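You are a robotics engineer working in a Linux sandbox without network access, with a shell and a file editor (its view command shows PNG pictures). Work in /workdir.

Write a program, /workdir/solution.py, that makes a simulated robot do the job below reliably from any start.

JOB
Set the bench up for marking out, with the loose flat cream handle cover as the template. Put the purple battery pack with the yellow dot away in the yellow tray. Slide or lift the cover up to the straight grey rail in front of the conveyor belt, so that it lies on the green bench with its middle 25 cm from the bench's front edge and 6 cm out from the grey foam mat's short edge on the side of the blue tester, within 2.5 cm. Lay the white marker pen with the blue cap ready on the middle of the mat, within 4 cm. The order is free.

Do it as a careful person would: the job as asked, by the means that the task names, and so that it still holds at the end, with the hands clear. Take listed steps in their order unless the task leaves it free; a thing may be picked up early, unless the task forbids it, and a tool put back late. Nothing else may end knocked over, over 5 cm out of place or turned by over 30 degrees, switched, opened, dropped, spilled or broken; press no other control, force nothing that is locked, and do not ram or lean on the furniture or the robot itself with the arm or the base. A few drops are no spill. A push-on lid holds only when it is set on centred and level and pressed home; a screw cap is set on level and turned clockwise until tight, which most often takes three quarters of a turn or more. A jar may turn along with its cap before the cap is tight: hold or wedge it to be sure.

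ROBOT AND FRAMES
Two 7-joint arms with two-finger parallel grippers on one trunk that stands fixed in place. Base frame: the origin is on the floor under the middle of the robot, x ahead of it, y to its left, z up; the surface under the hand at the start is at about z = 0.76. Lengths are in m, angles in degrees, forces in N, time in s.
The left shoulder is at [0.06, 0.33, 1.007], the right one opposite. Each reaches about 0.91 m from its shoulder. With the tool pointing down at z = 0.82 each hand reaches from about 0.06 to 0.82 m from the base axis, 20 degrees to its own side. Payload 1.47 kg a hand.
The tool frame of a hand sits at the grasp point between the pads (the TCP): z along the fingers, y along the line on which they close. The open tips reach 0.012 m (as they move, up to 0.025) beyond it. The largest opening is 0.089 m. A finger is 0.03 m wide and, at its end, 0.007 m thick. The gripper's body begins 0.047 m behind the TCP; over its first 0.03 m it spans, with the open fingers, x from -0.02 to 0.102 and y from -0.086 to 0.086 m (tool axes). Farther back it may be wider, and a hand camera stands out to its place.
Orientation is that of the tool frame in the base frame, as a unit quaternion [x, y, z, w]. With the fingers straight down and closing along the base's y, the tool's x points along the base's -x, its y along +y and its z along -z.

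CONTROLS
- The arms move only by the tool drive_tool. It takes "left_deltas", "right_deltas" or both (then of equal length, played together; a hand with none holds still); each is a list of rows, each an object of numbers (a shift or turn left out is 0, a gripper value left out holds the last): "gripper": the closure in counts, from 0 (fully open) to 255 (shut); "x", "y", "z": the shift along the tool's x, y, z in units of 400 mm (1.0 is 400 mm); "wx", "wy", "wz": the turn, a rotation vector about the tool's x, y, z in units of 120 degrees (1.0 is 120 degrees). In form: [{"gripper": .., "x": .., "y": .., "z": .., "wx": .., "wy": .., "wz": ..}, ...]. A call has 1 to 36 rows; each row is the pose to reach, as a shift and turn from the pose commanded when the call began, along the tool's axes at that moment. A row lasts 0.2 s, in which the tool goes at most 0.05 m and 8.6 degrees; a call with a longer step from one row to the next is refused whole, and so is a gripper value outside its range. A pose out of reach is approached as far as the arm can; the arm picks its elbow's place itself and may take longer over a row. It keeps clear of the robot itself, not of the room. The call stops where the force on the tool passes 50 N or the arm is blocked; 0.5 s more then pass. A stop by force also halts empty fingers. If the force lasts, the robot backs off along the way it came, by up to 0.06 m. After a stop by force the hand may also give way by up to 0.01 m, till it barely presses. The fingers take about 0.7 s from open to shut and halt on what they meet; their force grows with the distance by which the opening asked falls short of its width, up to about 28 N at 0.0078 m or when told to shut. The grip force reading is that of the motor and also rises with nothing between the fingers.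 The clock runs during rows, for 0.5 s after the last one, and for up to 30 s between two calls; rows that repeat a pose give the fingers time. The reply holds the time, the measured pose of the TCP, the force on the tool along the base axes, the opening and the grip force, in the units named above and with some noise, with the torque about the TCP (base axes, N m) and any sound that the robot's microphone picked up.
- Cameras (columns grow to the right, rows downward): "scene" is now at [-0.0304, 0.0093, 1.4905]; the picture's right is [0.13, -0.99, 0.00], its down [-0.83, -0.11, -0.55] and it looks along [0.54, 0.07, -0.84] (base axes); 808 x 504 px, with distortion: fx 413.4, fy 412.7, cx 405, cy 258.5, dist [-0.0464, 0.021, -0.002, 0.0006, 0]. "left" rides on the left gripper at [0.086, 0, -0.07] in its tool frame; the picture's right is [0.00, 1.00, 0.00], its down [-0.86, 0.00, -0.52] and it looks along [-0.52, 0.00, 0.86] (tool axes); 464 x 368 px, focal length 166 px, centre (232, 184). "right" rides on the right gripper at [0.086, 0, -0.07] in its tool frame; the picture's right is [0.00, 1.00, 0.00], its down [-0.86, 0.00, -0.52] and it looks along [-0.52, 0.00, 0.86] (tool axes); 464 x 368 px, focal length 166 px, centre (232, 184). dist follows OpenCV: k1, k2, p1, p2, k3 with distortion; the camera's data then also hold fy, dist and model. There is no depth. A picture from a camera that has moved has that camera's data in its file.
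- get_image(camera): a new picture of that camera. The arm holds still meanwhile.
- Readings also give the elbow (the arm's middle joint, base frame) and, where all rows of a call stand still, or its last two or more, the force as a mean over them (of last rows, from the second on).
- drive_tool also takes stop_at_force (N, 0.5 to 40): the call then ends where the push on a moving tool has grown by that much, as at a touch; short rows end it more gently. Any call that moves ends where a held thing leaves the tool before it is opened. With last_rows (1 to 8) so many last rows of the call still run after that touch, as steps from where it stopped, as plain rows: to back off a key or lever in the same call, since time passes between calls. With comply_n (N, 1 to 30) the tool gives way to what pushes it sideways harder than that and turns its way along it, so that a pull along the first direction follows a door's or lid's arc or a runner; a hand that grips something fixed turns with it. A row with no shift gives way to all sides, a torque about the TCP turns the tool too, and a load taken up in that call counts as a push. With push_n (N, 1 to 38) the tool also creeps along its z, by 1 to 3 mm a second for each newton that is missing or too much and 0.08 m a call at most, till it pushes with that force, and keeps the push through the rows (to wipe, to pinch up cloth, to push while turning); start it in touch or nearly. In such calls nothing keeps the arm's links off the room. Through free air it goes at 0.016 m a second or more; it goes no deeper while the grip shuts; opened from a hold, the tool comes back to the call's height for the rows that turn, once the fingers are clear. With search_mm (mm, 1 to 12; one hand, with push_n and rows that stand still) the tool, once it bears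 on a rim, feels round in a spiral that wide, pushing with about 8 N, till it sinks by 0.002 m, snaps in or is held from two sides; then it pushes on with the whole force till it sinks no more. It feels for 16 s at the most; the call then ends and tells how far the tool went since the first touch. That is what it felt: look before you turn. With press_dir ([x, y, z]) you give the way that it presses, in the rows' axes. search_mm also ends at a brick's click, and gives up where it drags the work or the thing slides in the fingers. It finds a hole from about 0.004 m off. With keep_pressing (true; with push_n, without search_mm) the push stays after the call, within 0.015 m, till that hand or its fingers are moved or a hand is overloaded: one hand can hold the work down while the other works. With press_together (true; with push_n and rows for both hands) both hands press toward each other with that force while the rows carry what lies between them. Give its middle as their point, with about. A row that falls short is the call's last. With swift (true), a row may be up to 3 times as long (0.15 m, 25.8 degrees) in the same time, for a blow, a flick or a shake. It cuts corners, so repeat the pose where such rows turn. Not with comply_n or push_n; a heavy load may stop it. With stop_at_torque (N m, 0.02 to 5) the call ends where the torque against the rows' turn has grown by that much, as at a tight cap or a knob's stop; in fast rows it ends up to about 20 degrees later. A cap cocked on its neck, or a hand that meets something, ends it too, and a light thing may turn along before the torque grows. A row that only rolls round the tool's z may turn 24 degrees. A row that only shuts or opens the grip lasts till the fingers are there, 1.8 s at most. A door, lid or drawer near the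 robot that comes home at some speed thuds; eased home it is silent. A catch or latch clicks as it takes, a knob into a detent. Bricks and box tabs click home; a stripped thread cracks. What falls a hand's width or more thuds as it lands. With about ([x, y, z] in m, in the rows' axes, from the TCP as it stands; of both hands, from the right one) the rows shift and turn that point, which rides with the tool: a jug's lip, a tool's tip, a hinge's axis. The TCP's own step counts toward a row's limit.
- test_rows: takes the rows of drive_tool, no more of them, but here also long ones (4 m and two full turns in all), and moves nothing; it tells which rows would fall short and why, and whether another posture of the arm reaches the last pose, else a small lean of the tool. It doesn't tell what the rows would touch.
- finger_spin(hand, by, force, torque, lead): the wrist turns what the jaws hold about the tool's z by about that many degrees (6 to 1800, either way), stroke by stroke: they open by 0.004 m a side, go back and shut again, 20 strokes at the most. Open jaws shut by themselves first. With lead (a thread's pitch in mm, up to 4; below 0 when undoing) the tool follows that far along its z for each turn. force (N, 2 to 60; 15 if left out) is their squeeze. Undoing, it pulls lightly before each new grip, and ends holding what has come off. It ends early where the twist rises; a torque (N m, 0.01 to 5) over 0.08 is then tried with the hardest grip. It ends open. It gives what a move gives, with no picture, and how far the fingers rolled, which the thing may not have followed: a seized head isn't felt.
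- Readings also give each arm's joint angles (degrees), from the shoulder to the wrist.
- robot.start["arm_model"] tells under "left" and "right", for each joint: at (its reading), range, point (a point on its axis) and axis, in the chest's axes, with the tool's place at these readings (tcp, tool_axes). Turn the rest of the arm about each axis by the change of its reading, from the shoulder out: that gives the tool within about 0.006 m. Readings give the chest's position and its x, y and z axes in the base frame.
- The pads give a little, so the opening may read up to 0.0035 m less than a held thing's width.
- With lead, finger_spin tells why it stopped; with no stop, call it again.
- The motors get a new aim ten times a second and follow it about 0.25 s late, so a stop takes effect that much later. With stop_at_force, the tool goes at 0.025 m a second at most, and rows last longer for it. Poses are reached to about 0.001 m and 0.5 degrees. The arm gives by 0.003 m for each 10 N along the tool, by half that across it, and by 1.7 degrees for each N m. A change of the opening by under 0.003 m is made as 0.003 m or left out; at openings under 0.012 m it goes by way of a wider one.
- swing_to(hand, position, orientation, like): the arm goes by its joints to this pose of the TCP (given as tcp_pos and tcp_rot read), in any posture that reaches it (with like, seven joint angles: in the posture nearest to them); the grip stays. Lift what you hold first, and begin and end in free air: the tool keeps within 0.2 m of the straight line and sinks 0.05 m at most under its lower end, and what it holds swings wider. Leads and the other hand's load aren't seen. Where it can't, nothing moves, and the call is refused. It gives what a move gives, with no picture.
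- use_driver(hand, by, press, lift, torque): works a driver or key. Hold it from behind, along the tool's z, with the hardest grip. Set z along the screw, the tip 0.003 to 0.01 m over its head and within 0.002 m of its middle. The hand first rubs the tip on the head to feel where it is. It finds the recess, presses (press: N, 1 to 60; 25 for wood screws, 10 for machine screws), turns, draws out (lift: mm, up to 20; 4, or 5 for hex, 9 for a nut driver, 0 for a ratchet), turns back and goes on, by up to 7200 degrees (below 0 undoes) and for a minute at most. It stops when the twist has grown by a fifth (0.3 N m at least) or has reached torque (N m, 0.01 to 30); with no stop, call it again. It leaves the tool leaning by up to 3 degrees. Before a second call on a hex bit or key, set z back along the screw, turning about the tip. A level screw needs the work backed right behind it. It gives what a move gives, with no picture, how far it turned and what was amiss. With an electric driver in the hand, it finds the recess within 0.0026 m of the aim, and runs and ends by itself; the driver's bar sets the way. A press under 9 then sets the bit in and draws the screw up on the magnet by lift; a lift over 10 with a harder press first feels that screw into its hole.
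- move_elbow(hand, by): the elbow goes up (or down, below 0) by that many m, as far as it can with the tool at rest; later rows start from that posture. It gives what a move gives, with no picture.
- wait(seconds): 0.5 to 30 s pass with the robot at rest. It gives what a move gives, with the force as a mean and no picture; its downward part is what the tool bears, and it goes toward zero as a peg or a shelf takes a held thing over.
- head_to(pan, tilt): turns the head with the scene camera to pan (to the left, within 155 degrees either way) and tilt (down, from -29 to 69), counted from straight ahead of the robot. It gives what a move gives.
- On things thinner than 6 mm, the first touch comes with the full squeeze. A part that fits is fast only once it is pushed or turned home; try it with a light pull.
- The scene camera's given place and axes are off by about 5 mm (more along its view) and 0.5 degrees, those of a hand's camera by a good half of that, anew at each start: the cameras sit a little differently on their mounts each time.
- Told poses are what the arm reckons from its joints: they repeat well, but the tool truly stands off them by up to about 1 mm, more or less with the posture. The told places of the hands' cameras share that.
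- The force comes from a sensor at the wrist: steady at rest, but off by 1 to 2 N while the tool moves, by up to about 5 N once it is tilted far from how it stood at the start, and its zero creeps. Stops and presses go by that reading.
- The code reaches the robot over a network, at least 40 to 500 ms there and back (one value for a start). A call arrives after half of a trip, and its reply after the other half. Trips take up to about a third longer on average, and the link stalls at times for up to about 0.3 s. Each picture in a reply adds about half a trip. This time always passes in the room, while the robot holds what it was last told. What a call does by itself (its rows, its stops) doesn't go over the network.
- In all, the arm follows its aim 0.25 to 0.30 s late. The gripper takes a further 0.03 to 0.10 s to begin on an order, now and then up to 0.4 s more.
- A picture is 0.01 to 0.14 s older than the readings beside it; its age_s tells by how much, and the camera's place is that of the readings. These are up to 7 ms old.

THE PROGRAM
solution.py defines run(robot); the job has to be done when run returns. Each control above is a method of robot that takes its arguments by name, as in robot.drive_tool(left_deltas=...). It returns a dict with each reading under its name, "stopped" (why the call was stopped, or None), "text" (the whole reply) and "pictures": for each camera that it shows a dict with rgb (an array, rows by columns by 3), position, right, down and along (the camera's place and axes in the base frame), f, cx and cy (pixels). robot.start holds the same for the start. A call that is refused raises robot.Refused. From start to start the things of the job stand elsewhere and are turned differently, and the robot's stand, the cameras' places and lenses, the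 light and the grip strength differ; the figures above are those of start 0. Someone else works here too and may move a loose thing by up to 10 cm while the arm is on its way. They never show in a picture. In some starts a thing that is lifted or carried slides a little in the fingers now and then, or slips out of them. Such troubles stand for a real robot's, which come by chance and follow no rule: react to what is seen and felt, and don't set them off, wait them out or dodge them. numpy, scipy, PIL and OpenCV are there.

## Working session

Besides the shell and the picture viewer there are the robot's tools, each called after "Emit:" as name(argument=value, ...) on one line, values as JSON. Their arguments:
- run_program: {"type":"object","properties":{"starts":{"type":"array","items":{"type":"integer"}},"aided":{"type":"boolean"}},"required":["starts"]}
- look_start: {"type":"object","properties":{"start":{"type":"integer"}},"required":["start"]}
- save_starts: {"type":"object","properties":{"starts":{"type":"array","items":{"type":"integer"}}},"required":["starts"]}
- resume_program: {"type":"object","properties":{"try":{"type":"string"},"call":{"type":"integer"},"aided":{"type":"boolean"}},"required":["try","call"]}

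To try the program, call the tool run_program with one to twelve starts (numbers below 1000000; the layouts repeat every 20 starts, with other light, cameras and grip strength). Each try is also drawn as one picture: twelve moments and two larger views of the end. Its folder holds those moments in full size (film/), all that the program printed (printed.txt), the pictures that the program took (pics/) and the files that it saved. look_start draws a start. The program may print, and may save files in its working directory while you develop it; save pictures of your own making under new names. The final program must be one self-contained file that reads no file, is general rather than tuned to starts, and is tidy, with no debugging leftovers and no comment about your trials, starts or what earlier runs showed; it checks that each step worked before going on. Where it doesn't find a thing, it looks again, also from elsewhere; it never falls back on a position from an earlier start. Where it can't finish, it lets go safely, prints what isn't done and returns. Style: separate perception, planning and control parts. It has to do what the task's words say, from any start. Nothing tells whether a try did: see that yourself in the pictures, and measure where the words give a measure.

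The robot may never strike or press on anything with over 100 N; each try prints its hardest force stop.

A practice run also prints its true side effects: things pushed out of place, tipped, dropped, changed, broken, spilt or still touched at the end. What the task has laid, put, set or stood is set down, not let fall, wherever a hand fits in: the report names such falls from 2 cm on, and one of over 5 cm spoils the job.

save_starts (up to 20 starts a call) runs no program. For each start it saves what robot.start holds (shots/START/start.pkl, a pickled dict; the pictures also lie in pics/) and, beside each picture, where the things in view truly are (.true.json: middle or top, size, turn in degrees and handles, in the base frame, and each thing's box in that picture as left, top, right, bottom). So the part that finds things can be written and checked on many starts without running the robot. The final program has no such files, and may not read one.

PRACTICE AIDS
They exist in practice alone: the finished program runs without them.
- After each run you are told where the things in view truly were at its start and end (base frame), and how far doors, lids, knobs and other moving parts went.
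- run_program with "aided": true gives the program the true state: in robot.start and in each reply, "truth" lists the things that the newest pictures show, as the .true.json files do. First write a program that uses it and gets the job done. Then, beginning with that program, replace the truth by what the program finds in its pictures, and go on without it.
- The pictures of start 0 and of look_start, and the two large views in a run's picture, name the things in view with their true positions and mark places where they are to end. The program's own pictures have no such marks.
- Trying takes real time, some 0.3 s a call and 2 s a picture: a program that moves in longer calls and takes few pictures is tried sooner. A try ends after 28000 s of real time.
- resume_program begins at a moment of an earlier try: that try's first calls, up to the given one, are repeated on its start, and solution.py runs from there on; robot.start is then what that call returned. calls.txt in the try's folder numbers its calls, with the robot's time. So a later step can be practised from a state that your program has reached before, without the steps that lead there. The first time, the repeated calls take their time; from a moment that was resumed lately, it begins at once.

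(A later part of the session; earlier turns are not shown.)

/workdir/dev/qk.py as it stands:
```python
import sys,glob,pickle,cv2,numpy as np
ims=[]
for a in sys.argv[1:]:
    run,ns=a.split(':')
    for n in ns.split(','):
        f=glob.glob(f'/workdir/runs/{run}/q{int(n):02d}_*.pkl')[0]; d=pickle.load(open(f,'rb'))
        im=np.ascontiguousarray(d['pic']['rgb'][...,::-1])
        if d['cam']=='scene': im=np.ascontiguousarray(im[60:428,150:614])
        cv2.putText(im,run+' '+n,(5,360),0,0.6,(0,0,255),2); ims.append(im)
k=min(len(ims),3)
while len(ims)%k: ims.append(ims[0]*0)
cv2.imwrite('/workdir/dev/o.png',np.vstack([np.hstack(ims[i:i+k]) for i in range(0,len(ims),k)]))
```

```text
truly, at the start (base frame, m): yellow dotted pack middle [0.462, 0.076, 0.774], turned -63.0 degrees; returns tray top [0.566, -0.2, 0.762], turned 18.0 degrees; handle cover middle [0.57, 0.175, 0.771], turned -90.0 degrees; rail right of the mat top [0.645, 0.015, 0.76], turned -90.0 degrees; marker pen middle [0.574, 0.35, 0.774], turned -92.0 degrees; foam mat top [0.52, 0.24, 0.765], turned -90.0 degrees; right flap of the carton of battery packs middle [0.522, 0.514, 0.922], turned to 170.1 degrees (shut 0.0, open 170.0); red dotted pack middle [0.603, -0.164, 0.773], turned 101.0 degrees; backing paper middle [0.554, -0.023, 0.761], its own corners [[0.54, -0.018, 0.76], [0.549, -0.037, 0.76], [0.566, -0.027, 0.767], [0.559, -0.009, 0.76]], 100% lying open; returns tray middle [0.566, -0.2, 0.775], turned 18.0 degrees; backing paper middle [0.523, -0.008, 0.761], its own corners [[0.507, -0.019, 0.76], [0.523, -0.027, 0.76], [0.537, 0.002, 0.768], [0.522, 0.011, 0.763]], 100% lying open; backing paper middle [0.554, 0.012, 0.761], its own corners [[0.556, 0.027, 0.76], [0.538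, 0.014, 0.76], [0.552, -0.002, 0.767], [0.569, 0.009, 0.76]], 100% lying open; plug of the red dotted pack middle [0.513, -0.195, 0.766], turned 119.0 degrees; tester power switch middle [0.573, -0.293, 0.807], turned to -0.0 degrees (shut 0.0, open 24.0); battery pack middle [0.495, 0.479, 0.769], turned -117.0 degrees; battery pack middle [0.542, 0.488, 0.793], turned 170.0 degrees
truly, at the end (base frame, m): yellow dotted pack middle [0.529, -0.225, 0.773], turned -72.0 degrees; returns tray top [0.566, -0.2, 0.762], turned 18.0 degrees; handle cover middle [0.651, -0.022, 0.766], turned -180.0 degrees; rail right of the mat top [0.645, 0.015, 0.76], turned -90.0 degrees; marker pen middle [0.519, 0.246, 0.774], turned -91.0 degrees; foam mat top [0.52, 0.24, 0.765], turned -90.0 degrees; right flap of the carton of battery packs middle [0.522, 0.514, 0.922], turned to 170.1 degrees (shut 0.0, open 170.0); battery pack middle [0.506, 0.604, 0.885], turned -78.0 degrees; battery pack middle [0.54, 0.641, 0.886], turned 123.0 degrees; battery pack middle [0.458, 0.643, 0.855], turned 60.0 degrees; battery pack middle [0.57, 0.608, 0.874], turned -67.0 degrees; battery pack middle [0.371, 0.652, 0.851], turned 87.0 degrees; battery pack middle [0.436, 0.634, 0.837], turned 38.0 degrees; battery pack middle [0.401, 0.702, 0.874], turned 31.0 degrees; battery pack middle [0.596, 0.639, 0.894], turned -2.0 degrees; gauge vane middle [0.525, -0.7, 0.894], turned to 0.0 degrees (shut 0.0, open 360.0)
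truly, parts that move: right flap of the carton of battery packs turns from 0 (shut) to 170 (open) degrees: 170.1 at the start, 170.1 to 170.1 on the way, 170.1 at the end; tester power switch turns from 0 (shut) to 24 (open) degrees: -0 at the start, -0 to -0 on the way, -0 at the end; test button slides from 0 (shut) to 4 (open) mm: -0 at the start, -0 to -0 on the way, -0 at the end; near flap of the carton of battery packs turns from 0 (shut) to 120 (open) degrees: 92 at the start, 92 to 92 on the way, 92 at the end; gauge vane turns from 0 (shut) to 360 (open) degrees: 0 at the start, 0 to 0 on the way, 0 at the end; charger power switch turns from 0 (shut) to 24 (open) degrees: -0 at the start, -0 to -0 on the way, -0 at the end; fan button slides from 0 (shut) to 1 (open) mm: -0 at the start, -0 to -0 on the way, -0 at the end

start 14: the program ran to its end; ended at 127 s after 82 calls; force stops 0; side effects: none; picture: runs/016_start14/film.png
truly, at the start (base frame, m): yellow dotted pack middle [0.472, 0.066, 0.774], turned -170.0 degrees; returns tray top [0.44, -0.216, 0.762], turned -90.0 degrees; handle cover middle [0.426, 0.212, 0.771], turned -90.0 degrees; rail right of the mat top [0.595, -0.035, 0.76], turned -90.0 degrees; marker pen middle [0.358, 0.108, 0.774], turned -83.0 degrees; foam mat top [0.47, 0.19, 0.765], turned -90.0 degrees; right flap of the carton of battery packs middle [0.472, 0.464, 0.922], turned to 170.1 degrees (shut 0.0, open 170.0); returns tray middle [0.44, -0.216, 0.775], turned -90.0 degrees; red dotted pack middle [0.463, -0.263, 0.773], turned -7.0 degrees; backing paper middle [0.473, -0.058, 0.761], its own corners [[0.457, -0.069, 0.76], [0.473, -0.077, 0.76], [0.487, -0.048, 0.768], [0.472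, -0.039, 0.763]], 100% lying open; backing paper middle [0.504, -0.073, 0.761], its own corners [[0.49, -0.068, 0.76], [0.499, -0.087, 0.76], [0.516, -0.077, 0.767], [0.509, -0.059, 0.76]], 100% lying open; backing paper middle [0.504, -0.038, 0.761], its own corners [[0.507, -0.023, 0.76], [0.488, -0.035, 0.76], [0.5, -0.051, 0.767], [0.519, -0.042, 0.761]], 100% lying open; tester power switch middle [0.523, -0.343, 0.807], turned to -0.0 degrees (shut 0.0, open 24.0); battery pack middle [0.492, 0.438, 0.793], turned 170.0 degrees; battery pack middle [0.445, 0.429, 0.769], turned -117.0 degrees; battery pack middle [0.456, 0.554, 0.885], turned -78.0 degrees
truly, at the end (base frame, m): yellow dotted pack middle [0.429, -0.165, 0.773], turned -180.0 degrees; returns tray top [0.44, -0.216, 0.762], turned -90.0 degrees; handle cover middle [0.601, -0.068, 0.766], turned 179.0 degrees; rail right of the mat top [0.595, -0.035, 0.76], turned -90.0 degrees; marker pen middle [0.472, 0.207, 0.774], turned -84.0 degrees; foam mat top [0.47, 0.19, 0.765], turned -90.0 degrees; right flap of the carton of battery packs middle [0.472, 0.464, 0.922], turned to 170.1 degrees (shut 0.0, open 170.0); battery pack middle [0.456, 0.554, 0.885], turned -78.0 degrees; near flap of the carton of battery packs middle [0.283, 0.631, 0.963], turned to 92.0 degrees (shut 0.0, open 120.0); battery pack middle [0.49, 0.591, 0.886], turned 123.0 degrees; battery pack middle [0.52, 0.558, 0.874], turned -67.0 degrees; battery pack middle [0.546, 0.589, 0.894], turned -2.0 degrees; battery pack middle [0.408, 0.593, 0.855], turned 60.0 degrees; battery pack middle [0.458, 0.618, 0.854], turned 74.0 degrees; battery pack middle [0.424, 0.652, 0.867], turned -178.0 degrees; battery pack middle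 [0.386, 0.584, 0.837], turned 38.0 degrees
truly, parts that move: right flap of the carton of battery packs turns from 0 (shut) to 170 (open) degrees: 170.1 at the start, 170.1 to 170.1 on the way, 170.1 at the end; tester power switch turns from 0 (shut) to 24 (open) degrees: -0 at the start, -0 to -0 on the way, -0 at the end; test button slides from 0 (shut) to 4 (open) mm: -0 at the start, -0 to -0 on the way, -0 at the end; near flap of the carton of battery packs turns from 0 (shut) to 120 (open) degrees: 92 at the start, 92 to 92 on the way, 92 at the end; charger power switch turns from 0 (shut) to 24 (open) degrees: -0 at the start, -0 to -0 on the way, -0 at the end; gauge vane turns from 0 (shut) to 360 (open) degrees: 0 at the start, 0 to 0 on the way, 0 at the end; fan button slides from 0 (shut) to 1 (open) mm: -0 at the start, -0 to -0 on the way, -0 at the end

start 16: the program ran to its end; ended at 133 s after 83 calls; force stops 0; side effects: none; picture: runs/016_start16/film.png
truly, at the start (base frame, m): yellow dotted pack middle [0.361, 0.138, 0.774], turned 35.0 degrees; returns tray top [0.468, -0.258, 0.762], turned -111.0 degrees; handle cover middle [0.508, 0.08, 0.771], turned -90.0 degrees; rail right of the mat top [0.595, -0.035, 0.76], turned -90.0 degrees; marker pen middle [0.444, 0.307, 0.774], turned -64.0 degrees; foam mat top [0.47, 0.19, 0.765], turned -90.0 degrees; right flap of the carton of battery packs middle [0.472, 0.464, 0.922], turned to 170.1 degrees (shut 0.0, open 170.0); tester power switch middle [0.523, -0.343, 0.807], turned to -0.0 degrees (shut 0.0, open 24.0); plug of the red dotted pack middle [0.506, -0.22, 0.766], turned -10.0 degrees; returns tray middle [0.468, -0.258, 0.775], turned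 -111.0 degrees; red dotted pack middle [0.473, -0.31, 0.773], turned -28.0 degrees; backing paper middle [0.504, -0.073, 0.761], its own corners [[0.49, -0.068, 0.76], [0.499, -0.087, 0.76], [0.516, -0.077, 0.767], [0.509, -0.059, 0.76]], 100% lying open; test button middle [0.526, -0.425, 0.809], slid to -0.0 (shut 0.0, open 0.004); backing paper middle [0.504, -0.038, 0.761], its own corners [[0.506, -0.023, 0.76], [0.488, -0.036, 0.76], [0.502, -0.052, 0.767], [0.519, -0.041, 0.76]], 100% lying open; backing paper middle [0.473, -0.058, 0.761], its own corners [[0.457, -0.069, 0.76], [0.473, -0.077, 0.76], [0.487, -0.048, 0.768], [0.472, -0.039, 0.763]], 100% lying open; battery pack middle [0.492, 0.438, 0.793], turned 170.0 degrees
truly, at the end (base frame, m): yellow dotted pack middle [0.477, -0.208, 0.773], turned 159.0 degrees; returns tray top [0.468, -0.258, 0.762], turned -111.0 degrees; handle cover middle [0.6, -0.062, 0.766], turned 0.0 degrees; rail right of the mat top [0.595, -0.035, 0.76], turned -90.0 degrees; marker pen middle [0.472, 0.195, 0.774], turned -63.0 degrees; foam mat top [0.47, 0.19, 0.765], turned -90.0 degrees; right flap of the carton of battery packs middle [0.472, 0.464, 0.922], turned to 170.1 degrees (shut 0.0, open 170.0); battery pack middle [0.456, 0.554, 0.885], turned -78.0 degrees; near flap of the carton of battery packs middle [0.283, 0.631, 0.963], turned to 92.0 degrees (shut 0.0, open 120.0); battery pack middle [0.49, 0.591, 0.886], turned 123.0 degrees; battery pack middle [0.52, 0.558, 0.874], turned -67.0 degrees; battery pack middle [0.546, 0.589, 0.894], turned -2.0 degrees; battery pack middle [0.408, 0.593, 0.855], turned 60.0 degrees; battery pack middle [0.458, 0.618, 0.854], turned 74.0 degrees; battery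 pack middle [0.424, 0.652, 0.867], turned -178.0 degrees; battery pack middle [0.386, 0.584, 0.837], turned 38.0 degrees
truly, parts that move: right flap of the carton of battery packs turns from 0 (shut) to 170 (open) degrees: 170.1 at the start, 170.1 to 170.1 on the way, 170.1 at the end; tester power switch turns from 0 (shut) to 24 (open) degrees: -0 at the start, -0 to -0 on the way, -0 at the end; test button slides from 0 (shut) to 4 (open) mm: -0 at the start, -0 to -0 on the way, -0 at the end; near flap of the carton of battery packs turns from 0 (shut) to 120 (open) degrees: 92 at the start, 92 to 92 on the way, 92 at the end; charger power switch turns from 0 (shut) to 24 (open) degrees: -0 at the start, -0 to -0 on the way, -0 at the end; gauge vane turns from 0 (shut) to 360 (open) degrees: 0 at the start, 0 to 0 on the way, 0 at the end

start 25: the program ran to its end; ended at 185 s after 112 calls; force stops 0; side effects: none; picture: runs/016_start25/film.png
truly, at the start (base frame, m): yellow dotted pack middle [0.56, 0.127, 0.774], turned -127.0 degrees; returns tray top [0.462, -0.236, 0.762], turned -130.0 degrees; handle cover middle [0.4, 0.204, 0.771], turned -90.0 degrees; rail right of the mat top [0.595, 0.015, 0.76], turned -90.0 degrees; marker pen middle [0.56, 0.27, 0.774], turned -90.0 degrees; foam mat top [0.47, 0.24, 0.765], turned -90.0 degrees; backing paper middle [0.473, -0.008, 0.761], its own corners [[0.457, -0.019, 0.76], [0.473, -0.027, 0.76], [0.487, 0.002, 0.768], [0.472, 0.011, 0.763]], 100% lying open; backing paper middle [0.504, -0.023, 0.761], its own corners [[0.49, -0.018, 0.76], [0.499, -0.037, 0.76], [0.516, -0.027, 0.767], [0.509, -0.009, 0.76]], 100% lying open; backing paper middle [0.504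, 0.012, 0.761], its own corners [[0.506, 0.027, 0.76], [0.488, 0.014, 0.76], [0.502, -0.002, 0.767], [0.519, 0.009, 0.76]], 100% lying open; returns tray middle [0.462, -0.236, 0.775], turned -130.0 degrees; tester power switch middle [0.523, -0.293, 0.807], turned to -0.0 degrees (shut 0.0, open 24.0); right flap of the carton of battery packs middle [0.472, 0.514, 0.922], turned to 170.1 degrees (shut 0.0, open 170.0); red dotted pack middle [0.45, -0.287, 0.773], turned -47.0 degrees; test button middle [0.526, -0.375, 0.809], slid to -0.0 (shut 0.0, open 0.004); battery pack middle [0.492, 0.488, 0.793], turned 170.0 degrees; battery pack middle [0.445, 0.479, 0.769], turned -117.0 degrees
truly, at the end (base frame, m): yellow dotted pack middle [0.484, -0.193, 0.773], turned 140.0 degrees; returns tray top [0.462, -0.236, 0.762], turned -130.0 degrees; handle cover middle [0.601, -0.019, 0.766], turned -180.0 degrees; rail right of the mat top [0.595, 0.015, 0.76], turned -90.0 degrees; marker pen middle [0.472, 0.243, 0.774], turned -89.0 degrees; foam mat top [0.47, 0.24, 0.765], turned -90.0 degrees; right flap of the carton of battery packs middle [0.472, 0.514, 0.922], turned to 170.1 degrees (shut 0.0, open 170.0); battery pack middle [0.456, 0.604, 0.885], turned -78.0 degrees; near flap of the carton of battery packs middle [0.283, 0.681, 0.963], turned to 92.0 degrees (shut 0.0, open 120.0); battery pack middle [0.49, 0.641, 0.886], turned 123.0 degrees; battery pack middle [0.52, 0.608, 0.874], turned -67.0 degrees; battery pack middle [0.546, 0.639, 0.894], turned -2.0 degrees; battery pack middle [0.408, 0.643, 0.855], turned 60.0 degrees; gauge vane middle [0.475, -0.7, 0.894], turned to 0.0 degrees (shut 0.0, open 360.0); battery pack middle [0.386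, 0.634, 0.837], turned 38.0 degrees; battery pack middle [0.458, 0.668, 0.854], turned 74.0 degrees
truly, parts that move: tester power switch turns from 0 (shut) to 24 (open) degrees: -0 at the start, -0 to -0 on the way, -0 at the end; right flap of the carton of battery packs turns from 0 (shut) to 170 (open) degrees: 170.1 at the start, 170.1 to 170.1 on the way, 170.1 at the end; test button slides from 0 (shut) to 4 (open) mm: -0 at the start, -0 to -0 on the way, -0 at the end; near flap of the carton of battery packs turns from 0 (shut) to 120 (open) degrees: 92 at the start, 92 to 92 on the way, 92 at the end; gauge vane turns from 0 (shut) to 360 (open) degrees: 0 at the start, 0 to 0 on the way, 0 at the end; charger power switch turns from 0 (shut) to 24 (open) degrees: -0 at the start, -0 to -0 on the way, -0 at the end; fan button slides from 0 (shut) to 1 (open) mm: -0 at the start, -0 to -0 on the way, -0 at the end

start 33: the program ran to its end; ended at 234 s after 118 calls; force stops 0; side effects: none; picture: runs/016_start33/film.png
truly, at the start (base frame, m): yellow dotted pack middle [0.473, 0.163, 0.774], turned -124.0 degrees; returns tray top [0.39, -0.221, 0.762], turned -148.0 degrees; handle cover middle [0.419, 0.314, 0.771], turned -90.0 degrees; rail right of the mat top [0.545, 0.015, 0.76], turned -90.0 degrees; marker pen middle [0.326, 0.143, 0.774], turned 126.0 degrees; foam mat top [0.42, 0.24, 0.765], turned -90.0 degrees; backing paper middle [0.454, -0.022, 0.761], its own corners [[0.44, -0.018, 0.76], [0.449, -0.037, 0.76], [0.466, -0.027, 0.767], [0.459, -0.009, 0.76]], 100% lying open; backing paper middle [0.423, -0.008, 0.761], its own corners [[0.407, -0.019, 0.76], [0.423, -0.027, 0.76], [0.437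, 0.002, 0.768], [0.422, 0.011, 0.763]], 100% lying open; backing paper middle [0.454, 0.012, 0.761], its own corners [[0.456, 0.027, 0.76], [0.438, 0.014, 0.76], [0.452, -0.002, 0.767], [0.469, 0.009, 0.76]], 100% lying open; right flap of the carton of battery packs middle [0.422, 0.514, 0.922], turned to 170.1 degrees (shut 0.0, open 170.0); returns tray middle [0.39, -0.221, 0.775], turned -148.0 degrees; tester power switch middle [0.473, -0.293, 0.807], turned to -0.0 degrees (shut 0.0, open 24.0); red dotted pack middle [0.363, -0.266, 0.773], turned -65.0 degrees; battery pack middle [0.442, 0.488, 0.793], turned 170.0 degrees; battery pack middle [0.395, 0.479, 0.769], turned -117.0 degrees; test button middle [0.476, -0.375, 0.809], slid to -0.0 (shut 0.0, open 0.004)
truly, at the end (base frame, m): yellow dotted pack middle [0.428, -0.183, 0.773], turned -58.0 degrees; returns tray top [0.39, -0.221, 0.762], turned -148.0 degrees; handle cover middle [0.549, -0.019, 0.766], turned -180.0 degrees; rail right of the mat top [0.545, 0.015, 0.76], turned -90.0 degrees; marker pen middle [0.419, 0.244, 0.775], turned 126.0 degrees; foam mat top [0.42, 0.24, 0.765], turned -90.0 degrees; right flap of the carton of battery packs middle [0.422, 0.514, 0.922], turned to 170.1 degrees (shut 0.0, open 170.0); battery pack middle [0.406, 0.604, 0.885], turned -78.0 degrees; battery pack middle [0.47, 0.608, 0.874], turned -67.0 degrees; battery pack middle [0.44, 0.641, 0.886], turned 123.0 degrees; battery pack middle [0.496, 0.639, 0.894], turned -2.0 degrees; battery pack middle [0.54, 0.62, 0.875], turned 53.0 degrees; far flap of the carton of battery packs middle [0.607, 0.674, 0.962], turned to 81.0 degrees (shut 0.0, open 120.0); gauge vane middle [0.425, -0.7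, 0.894], turned to 0.0 degrees (shut 0.0, open 360.0); battery plug middle [0.32, 0.633, 0.865], turned 112.0 degrees; near flap of the carton of battery packs middle [0.233, 0.681, 0.963], turned to 92.0 degrees (shut 0.0, open 120.0)
truly, parts that move: right flap of the carton of battery packs turns from 0 (shut) to 170 (open) degrees: 170.1 at the start, 170.1 to 170.1 on the way, 170.1 at the end; tester power switch turns from 0 (shut) to 24 (open) degrees: -0 at the start, -0 to -0 on the way, -0 at the end; test button slides from 0 (shut) to 4 (open) mm: -0 at the start, -0 to -0 on the way, -0 at the end; far flap of the carton of battery packs turns from 0 (shut) to 120 (open) degrees: 81 at the start, 81 to 81 on the way, 81 at the end; near flap of the carton of battery packs turns from 0 (shut) to 120 (open) degrees: 92 at the start, 92 to 92 on the way, 92 at the end; charger power switch turns from 0 (shut) to 24 (open) degrees: -0 at the start, -0 to -0 on the way, -0 at the end; air gauge power switch turns from 0 (shut) to 24 (open) degrees: -0 at the start, -0 to -0 on the way, -0 at the end; fan button slides from 0 (shut) to 1 (open) mm: -0 at the start, -0 to -0 on the way, -0 at the end

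start 57: the program ran to its end; ended at 276 s after 138 calls; force stops 0; side effects: none; picture: runs/016_start57/film.png
truly, at the start (base frame, m): yellow dotted pack middle [0.419, 0.0, 0.774], turned -127.0 degrees; returns tray top [0.539, -0.316, 0.763], turned -175.0 degrees; handle cover middle [0.387, 0.073, 0.771], turned -90.0 degrees; rail right of the mat top [0.595, -0.085, 0.76], turned -90.0 degrees; marker pen middle [0.567, 0.067, 0.774], turned -150.0 degrees; foam mat top [0.47, 0.14, 0.765], turned -90.0 degrees; backing paper middle [0.473, -0.108, 0.761], its own corners [[0.457, -0.119, 0.76], [0.473, -0.127, 0.76], [0.487, -0.098, 0.768], [0.472, -0.089, 0.763]], 100% lying open; backing paper middle [0.504, -0.123, 0.761], its own corners [[0.49, -0.118, 0.76], [0.499, -0.137, 0.76], [0.516, -0.127, 0.767], [0.509, -0.109, 0.76]], 100% lying open; right flap of the carton of battery packs middle [0.472, 0.414, 0.922], turned to 170.1 degrees (shut 0.0, open 170.0); backing paper middle [0.504, -0.088, 0.761], its own corners [[0.506, -0.073, 0.76], [0.488, -0.086, 0.76], [0.502, -0.102, 0.767], [0.519, -0.091, 0.76]], 100% lying open; red dotted pack middle [0.494, -0.343, 0.774], turned -92.0 degrees; returns tray middle [0.539, -0.316, 0.776], turned -175.0 degrees; tester power switch middle [0.523, -0.393, 0.807], turned to -0.0 degrees (shut 0.0, open 24.0); battery pack middle [0.492, 0.388, 0.793], turned 170.0 degrees; battery pack middle [0.445, 0.379, 0.769], turned -117.0 degrees; test button middle [0.526, -0.475, 0.809], slid to -0.0 (shut 0.0, open 0.004)
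truly, at the end (base frame, m): yellow dotted pack middle [0.574, -0.301, 0.774], turned 96.0 degrees; returns tray top [0.539, -0.316, 0.763], turned -175.0 degrees; handle cover middle [0.597, -0.116, 0.766], turned 0.0 degrees; rail right of the mat top [0.595, -0.085, 0.76], turned -90.0 degrees; marker pen middle [0.473, 0.143, 0.774], turned -151.0 degrees; foam mat top [0.47, 0.14, 0.765], turned -90.0 degrees; right flap of the carton of battery packs middle [0.472, 0.414, 0.922], turned to 170.1 degrees (shut 0.0, open 170.0); near flap of the carton of battery packs middle [0.283, 0.581, 0.963], turned to 92.0 degrees (shut 0.0, open 120.0); battery pack middle [0.456, 0.504, 0.885], turned -78.0 degrees; battery pack middle [0.49, 0.541, 0.886], turned 123.0 degrees; battery pack middle [0.546, 0.539, 0.894], turned -2.0 degrees; battery pack middle [0.52, 0.508, 0.874], turned -67.0 degrees; battery pack middle [0.408, 0.543, 0.855], turned 60.0 degrees; battery pack middle [0.424, 0.602, 0.867], turned -178.0 degrees; battery pack middle [0.351, 0.602, 0.874], turned 31.0 degrees; battery pack middle [0.458, 0.568, 0.854], turned 74.0 degrees
truly, parts that move: right flap of the carton of battery packs turns from 0 (shut) to 170 (open) degrees: 170.1 at the start, 170.1 to 170.1 on the way, 170.1 at the end; tester power switch turns from 0 (shut) to 24 (open) degrees: -0 at the start, -0 to -0 on the way, -0 at the end; test button slides from 0 (shut) to 4 (open) mm: -0 at the start, -0 to -0 on the way, -0 at the end; near flap of the carton of battery packs turns from 0 (shut) to 120 (open) degrees: 92 at the start, 92 to 92 on the way, 92 at the end; charger power switch turns from 0 (shut) to 24 (open) degrees: -0 at the start, -0 to -0 on the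 way, -0 at the end
```

```bash
cd /workdir/dev && for d in 0 1 2 3 4 7 10 14 16 25 33 57; do echo "== $d"; grep -E '^[A-Za-z]|PLAN' ../runs/016_start$d/printed.txt | sed -E 's/np.float64\(([-0-9.]{1,6})[0-9e-]*\)/\1/g' | cut -c1-130 | grep -v '^Done'; done
```

```text
== 0
  . PLAN yellow dotted pack (('left', 0.0, 180, 0.009), (0.482, 0.152, 134.908), False)
STAGED yellow dotted pack on handle cover [ 0.001 -0.012] -63
yellow dotted pack: staged drop
  . PLAN yellow dotted pack (('left', -0.012, 180, 0.005), (0.482, 0.152, 134.908), False)
  . PLAN yellow dotted pack (('right', 0.0, 180, 0.009), (0.535, -0.228, 184.745), False)
  . PLAN handle cover (('left', -0.024, 0, 0.009), (0.65, -0.069, 269.908), False)
handle cover: the left arm was stopped: stopped in row 5 (left hand): the held thing left the tool; the commanded pose is now the 
  . PLAN handle cover (('left', -0.024, 0, 0.009), (0.65, -0.069, 269.908), False)
  . PLAN marker pen (('left', 0.0, 180, 0.009), (0.513, 0.195, 150.089), False)
== 1
  . PLAN yellow dotted pack (('right', 0.0, 180, 0.009), (0.515, -0.172, 216.548), False)
  . PLAN handle cover (('left', 0.0, 0, 0.009), (0.601, -0.017, 269.526), False)
STAGED handle cover on marker pen [-0.035  0.007] 2
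handle cover: staged drop
  . PLAN handle cover (('left', 0.0, 180, 0.009), (0.601, -0.017, 89.526), False)
  . PLAN marker pen (('left', 0.0, 0, 0.009), (0.473, 0.245, 51.887), False)
== 2
  . PLAN yellow dotted pack (('right', 0.0, 180, 0.009), (0.584, -0.177, 208.728), False)
STAGED yellow dotted pack on handle cover [0.037 0.001] 25
yellow dotted pack: staged drop
  . PLAN yellow dotted pack (('left', 0.0, 180, 0.0), (0.492, 0.206, 203.22), True)
  . PLAN yellow dotted pack (('left', 0.0, 180, 0.0), (0.505, 0.22, 200.463), True)
  . PLAN yellow dotted pack (('left', 0.0, 180, 0.0), (0.495, 0.226, 186.09), True)
  . PLAN yellow dotted pack (('right', 0.0, 180, 0.009), (0.584, -0.177, 208.728), False)
  . PLAN handle cover (('left', 0.0, 0, 0.009), (0.647, -0.018, 269.93), False)
  . PLAN marker pen (('left', 0.0, 180, 0.009), (0.522, 0.243, 226.915), False)
== 3
  . PLAN yellow dotted pack (('left', 0.0, 180, 0.009), (0.508, -0.211, 173.337), False)
STAGED yellow dotted pack on handle cover [ 0.017 -0.002] -34
yellow dotted pack: staged drop
  . PLAN yellow dotted pack (('left', 0.0, 180, 0.0), (0.346, 0.168, 143.215), True)
  . PLAN yellow dotted pack (('left', 0.0, 180, 0.0), (0.361, 0.183, 170.646), True)
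  . PLAN yellow dotted pack (('right', 0.0, 180, 0.005), (0.508, -0.211, 173.337), False)
  . PLAN handle cover (('right', 0.0, 0, 0.009), (0.549, -0.067, 89.94), False)
  . PLAN marker pen (('left', 0.0, 0, 0.009), (0.423, 0.196, 270.981), False)
== 4
  . PLAN yellow dotted pack (('right', 0.0, 180, 0.009), (0.45, -0.236, 272.786), False)
STAGED yellow dotted pack on handle cover [-0.003 -0.018] -69
yellow dotted pack: staged drop
  . PLAN yellow dotted pack (('right', 0.0, 180, 0.009), (0.45, -0.236, 272.786), False)
  . PLAN handle cover (('right', 0.0, 0, 0.009), (0.65, -0.117, 90.503), False)
handle cover: the right arm was stopped: stopped in row 11 (right hand): the held thing left the tool; the commanded pose is now t
  . PLAN handle cover (('right', 0.0, 0, 0.009), (0.65, -0.117, 90.503), False)
handle cover: the right arm was stopped: stopped in row 4 (right hand): the held thing left the tool; the commanded pose is now th
  . PLAN handle cover (('right', 0.0, 0, 0.009), (0.65, -0.117, 90.503), False)
  . PLAN marker pen (('left', 0.0, 180, 0.009), (0.522, 0.143, 182.414), False)
== 7
  . PLAN yellow dotted pack (('right', 0.0, 0, 0.009), (0.479, -0.236, 231.329), False)
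  . PLAN handle cover (('right', 0.0, 0, 0.009), (0.6, -0.068, 90.109), False)
handle cover: the fingers did not close on it as planned
  . PLAN handle cover (('right', -0.012, 0, 0.009), (0.6, -0.068, 90.109), False)
handle cover: it is not seen where it was expected
  . PLAN handle cover (('left', 0.0, 0, 0.009), (0.6, -0.068, 270.109), False)
STAGED handle cover on marker pen [-0.037 -0.015] 63
handle cover: staged drop
  . PLAN handle cover None
  . PLAN marker pen (('left', 0.0360, 180, 0.009), (0.475, 0.192, 105.978), False)
marker pen: the fingers did not close on it as planned
  . PLAN marker pen (('left', 0.024, 180, 0.009), (0.475, 0.192, 107.115), False)
  . PLAN handle cover (('left', 0.0, 180, 0.009), (0.6, -0.068, 90.109), False)
handle cover: the fingers did not close on it as planned
  . PLAN handle cover (('left', 0.0, 180, 0.009), (0.6, -0.068, 90.109), False)
handle cover: the fingers did not close on it as planned
  . PLAN handle cover (('left', 0.012, 180, 0.009), (0.6, -0.068, 90.109), False)
handle cover: the fingers did not close on it as planned
  . PLAN handle cover (('left', -0.012, 180, 0.009), (0.6, -0.068, 90.109), False)
handle cover: the fingers did not close on it as planned
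  . PLAN handle cover (('left', 0.024, 180, 0.009), (0.6, -0.068, 90.109), False)
== 10
  . PLAN yellow dotted pack (('right', 0.0, 0, 0.009), (0.524, -0.226, 17.986), False)
STAGED yellow dotted pack on handle cover [-0.024 -0.012] 34
yellow dotted pack: staged drop
  . PLAN yellow dotted pack (('left', 0.0, 0, 0.0), (0.553, 0.238, 36.42), True)
  . PLAN yellow dotted pack (('left', 0.0, 0, 0.0), (0.551, 0.239, 22.762), True)
  . PLAN yellow dotted pack (('left', 0.0, 0, 0.0), (0.544, 0.24, 16.91), True)
  . PLAN yellow dotted pack (('left', 0.0, 0, 0.0), (0.544, 0.241, 12.167), True)
  . PLAN yellow dotted pack (('left', 0.0, 0, 0.009), (0.48, 0.111, -0.064), False)
  . PLAN yellow dotted pack (('right', 0.0, 0, 0.009), (0.524, -0.226, 17.986), False)
  . PLAN handle cover (('left', 0.0, 0, 0.009), (0.65, -0.019, 269.936), False)
  . PLAN marker pen (('left', 0.0, 0, 0.009), (0.52, 0.243, 268.701), False)
== 14
  . PLAN yellow dotted pack (('right', 0.0, 180, 0.009), (0.429, -0.167, 270.234), False)
  . PLAN handle cover (('left', 0.0, 0, 0.009), (0.602, -0.067, 269.359), False)
STAGE unreachable
  . PLAN marker pen (('left', 0.0, 0, 0.009), (0.473, 0.196, 276.129), False)
== 16
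  . PLAN yellow dotted pack (('right', 0.0, 180, 0.009), (0.475, -0.209, 249.062), False)
STAGE unreachable
  . PLAN handle cover (('right', 0.0, 0, 0.009), (0.6, -0.067, 89.958), False)
  . PLAN marker pen (('left', 0.0, 0, 0.009), (0.474, 0.193, 296.425), False)
== 25
  . PLAN yellow dotted pack (('left', 0.0, 0, 0.009), (0.485, -0.193, 230.105), False)
STAGED yellow dotted pack on handle cover [ 0.022 -0.004] 23
yellow dotted pack: staged drop
  . PLAN yellow dotted pack (('left', 0.0, 0, 0.0), (0.451, 0.254, 16.625), True)
  . PLAN yellow dotted pack (('left', 0.0, 0, 0.0), (0.436, 0.272, 344.473), True)
  . PLAN yellow dotted pack (('left', -0.012, 0, 0.005), (0.485, -0.193, 230.105), False)
  . PLAN handle cover (('left', 0.0, 0, 0.009), (0.601, -0.018, 270.031), False)
  . PLAN marker pen (('left', 0.0, 0, 0.009), (0.471, 0.244, 271.337), False)
== 33
  . PLAN yellow dotted pack (('left', 0.0, 0, 0.009), (0.425, -0.185, 212.307), False)
STAGED yellow dotted pack on marker pen [-0.033 -0.014] 28
yellow dotted pack: staged drop
  . PLAN yellow dotted pack (('right', 0.012, 180, 0.009), (0.425, -0.185, 212.307), False)
  . PLAN handle cover (('left', 0.0, 0, 0.009), (0.549, -0.016, 269.714), False)
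handle cover: a finger landed on something
  . PLAN handle cover (('left', -0.012, 0, 0.009), (0.549, -0.016, 269.714), False)
  . PLAN handle cover (('left', 0.0, 0, 0.009), (0.549, -0.016, 269.714), False)
  . PLAN marker pen (('left', 0.0, 180, 0.009), (0.418, 0.247, 125.879), False)
== 57
  . PLAN yellow dotted pack (('right', 0.0, 180, 0.009), (0.585, -0.3, 185.449), False)
STAGED yellow dotted pack on handle cover [0.016 0.007] -47
yellow dotted pack: staged drop
  . PLAN yellow dotted pack (('left', 0.0, 0, 0.0), (0.404, 0.128, 313.438), True)
  . PLAN yellow dotted pack (('left', 0.0, 0, 0.0), (0.397, 0.14, 317.683), True)
  . PLAN yellow dotted pack (('left', 0.0, 0, 0.0), (0.4, 0.139, 318.593), True)
  . PLAN yellow dotted pack (('left', 0.0, 0, 0.0), (0.402, 0.141, 320.394), True)
  . PLAN yellow dotted pack (('right', 0.0, 180, 0.009), (0.585, -0.3, 185.449), False)
  . PLAN handle cover (('right', 0.0, 0, 0.009), (0.598, -0.116, 89.785), False)
  . PLAN marker pen (('left', 0.0, 180, 0.009), (0.475, 0.144, 209.142), False)
```

```bash
cd /workdir/dev && grep -nE '^[A-Za-z]|pic |held_shift|SPOT' ../runs/016_start7/printed.txt | sed -E 's/np.float64\(([-0-9.]{1,6})[0-9e-]*\)/\1/g' | cut -c1-150 | sed -n 18,110p; grep -B4 'did not close' ../runs/016_start7/printed.txt | grep drive | cut -c1-100
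```

```text
69:  . pic 12 right 
71:  . SPOT handle cover (0.551, 0.074, 0.121)
78:handle cover: the fingers did not close on it as planned
84:  . pic 13 scene 
87:  . SPOT yellow dotted pack (0.479, -0.235, 233.546)
89:  . SPOT marker pen (0.586, 0.187, 106.05)
94:  . pic 14 right 
96:  . SPOT handle cover None
97:handle cover: it is not seen where it was expected
101:  . pic 15 scene 
104:  . SPOT yellow dotted pack (0.479, -0.236, 233.547)
106:  . SPOT marker pen (0.586, 0.186, 106.054)
107:  . pic 16 scene 
109:  . SPOT handle cover (0.498, 0.144, 7.043)
113:  . pic 17 left 
115:  . SPOT handle cover (0.499, 0.149, 7.249)
121:  . pic 18 left 
122:  . held_shift 0.003500000000000003
128:STAGED handle cover on marker pen [-0.037 -0.015] 63
129:handle cover: staged drop
131:  . pic 19 left 
137:  . SPOT handle cover (0.599, 0.16, 166.716)
143:  . pic 20 left 
145:  . SPOT marker pen (0.59, 0.19, 107.115)
151:  . pic 21 left 
152:  . held_shift -0.053000000000000005
154:marker pen: the fingers did not close on it as planned
160:  . pic 22 scene 
163:  . SPOT yellow dotted pack (0.479, -0.236, 233.564)
165:  . SPOT handle cover (0.637, 0.157, 158.566)
170:  . pic 23 left 
172:  . SPOT marker pen (0.592, 0.19, 107.92)
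178:  . pic 24 left 
179:  . held_shift 0.024999999999999994
187:  . pic 25 left 
189:  . SPOT marker pen (0.478, 0.192, 107.388)
193:  . pic 26 scene 
196:  . SPOT yellow dotted pack (0.479, -0.235, 233.486)
198:  . SPOT handle cover (0.626, 0.16, 164.613)
200:  . SPOT marker pen (0.475, 0.19, 106.225)
204:  . pic 27 left 
210:  . SPOT handle cover (0.624, 0.165, 164.57)
216:  . pic 28 left 
217:  . held_shift None
219:handle cover: the fingers did not close on it as planned
224:  . pic 29 scene 
227:  . SPOT yellow dotted pack (0.479, -0.235, 233.485)
229:  . SPOT marker pen (0.475, 0.19, 106.174)
234:  . pic 30 left 
240:  . SPOT handle cover (0.623, 0.167, 166.255)
246:  . pic 31 left 
247:  . held_shift None
249:handle cover: the fingers did not close on it as planned
254:  . pic 32 scene 
257:  . SPOT yellow dotted pack (0.479, -0.235, 233.522)
259:  . SPOT marker pen (0.475, 0.19, 106.068)
265:  . pic 33 left 
271:  . SPOT handle cover (0.624, 0.168, 168.869)
277:  . pic 34 left 
278:  . held_shift None
280:handle cover: the fingers did not close on it as planned
285:  . pic 35 scene 
288:  . SPOT yellow dotted pack (0.479, -0.235, 233.518)
290:  . SPOT marker pen (0.475, 0.19, 106.014)
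295:  . pic 36 left 
301:  . SPOT handle cover (0.626, 0.169, 170.004)
307:  . pic 37 left 
308:  . held_shift None
310:handle cover: the fingers did not close on it as planned
315:  . pic 38 scene 
318:  . SPOT yellow dotted pack (0.479, -0.236, 233.57)
320:  . SPOT marker pen (0.475, 0.19, 106.179)
325:  . pic 39 left 
331:  . SPOT handle cover (0.625, 0.17, 172.412)
337:  . pic 40 left 
338:  . held_shift 0.02749999999999999
346:  . pic 41 left 
348:  . SPOT handle cover (0.601, -0.072, 91.29)
351:  . pic 42 scene 
354:  . SPOT yellow dotted pack (0.479, -0.235, 233.456)
356:  . SPOT handle cover (0.597, -0.067, 90.675)
358:  . SPOT marker pen (0.475, 0.19, 106.228)
359:Done: the pack is in the tray, the cover at the rail and the pen on the mat.
  . drive r t86.3 [0.5508, 0.075, 0.7861] w0.0621 F[-0.6, -1.2, 1.0] j7 33.1 el 1.178 stopped in row
  . drive r t87.1 [0.5503, 0.0736, 0.7899] w0.0621 F[-0.4, -0.2, -0.2] j7 32.7 el 1.181  
  . drive r t88.3 [0.5516, 0.0741, 0.7899] w0.0 F[-0.3, -0.1, 0.0] j7 32.7 el 1.18  
  . drive r t89.8 [0.5515, 0.0744, 0.7904] w0.0621 F[-0.1, -0.2, -0.2] j7 32.7 el 1.1811  
  . drive l t150.8 [0.5791, 0.2242, 0.7916] w0.02 F[0.0, -0.4, 0.2] j7 -51.2 el 1.246  
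  . drive l t152.1 [0.5791, 0.2242, 0.7916] w0.0355 F[0.0, -0.1, 0.1] j7 -51.2 el 1.246  
  . drive l t212.0 [0.6246, 0.1649, 0.7898] w0.0435 F[0.0, -0.1, -0.3] j7 13.4 el 1.2099  
  . drive l t213.1 [0.6246, 0.165, 0.7898] w0.0616 F[-0.2, -0.2, -0.2] j7 13.5 el 1.2099  
  . drive l t237.1 [0.6238, 0.1669, 0.7898] w0.0435 F[-0.1, 0.2, 0.1] j7 13.8 el 1.2121  
  . drive l t238.2 [0.6238, 0.1669, 0.7898] w0.0616 F[0.0, 0.0, 0.1] j7 13.8 el 1.2121  
  . drive l t263.6 [0.6128, 0.1699, 0.7902] w0.044 F[0.1, 0.1, 0.2] j7 16.0 el 1.2199  
  . drive l t264.8 [0.6128, 0.1699, 0.7902] w0.0616 F[-0.2, 0.4, 0.1] j7 16.0 el 1.2199  
  . drive l t289.7 [0.6374, 0.1666, 0.7853] w0.0435 F[0.0, 0.0, 0.1] j7 15.9 el 1.2019  
  . drive l t290.8 [0.6374, 0.1665, 0.7853] w0.0624 F[-0.2, 0.2, 0.2] j7 15.9 el 1.2019  
```

```bash
cd /workdir/dev && python3 qk.py 016_start7:12,14,19,21,27,28,34,37,40
```

```text
(no output)
```

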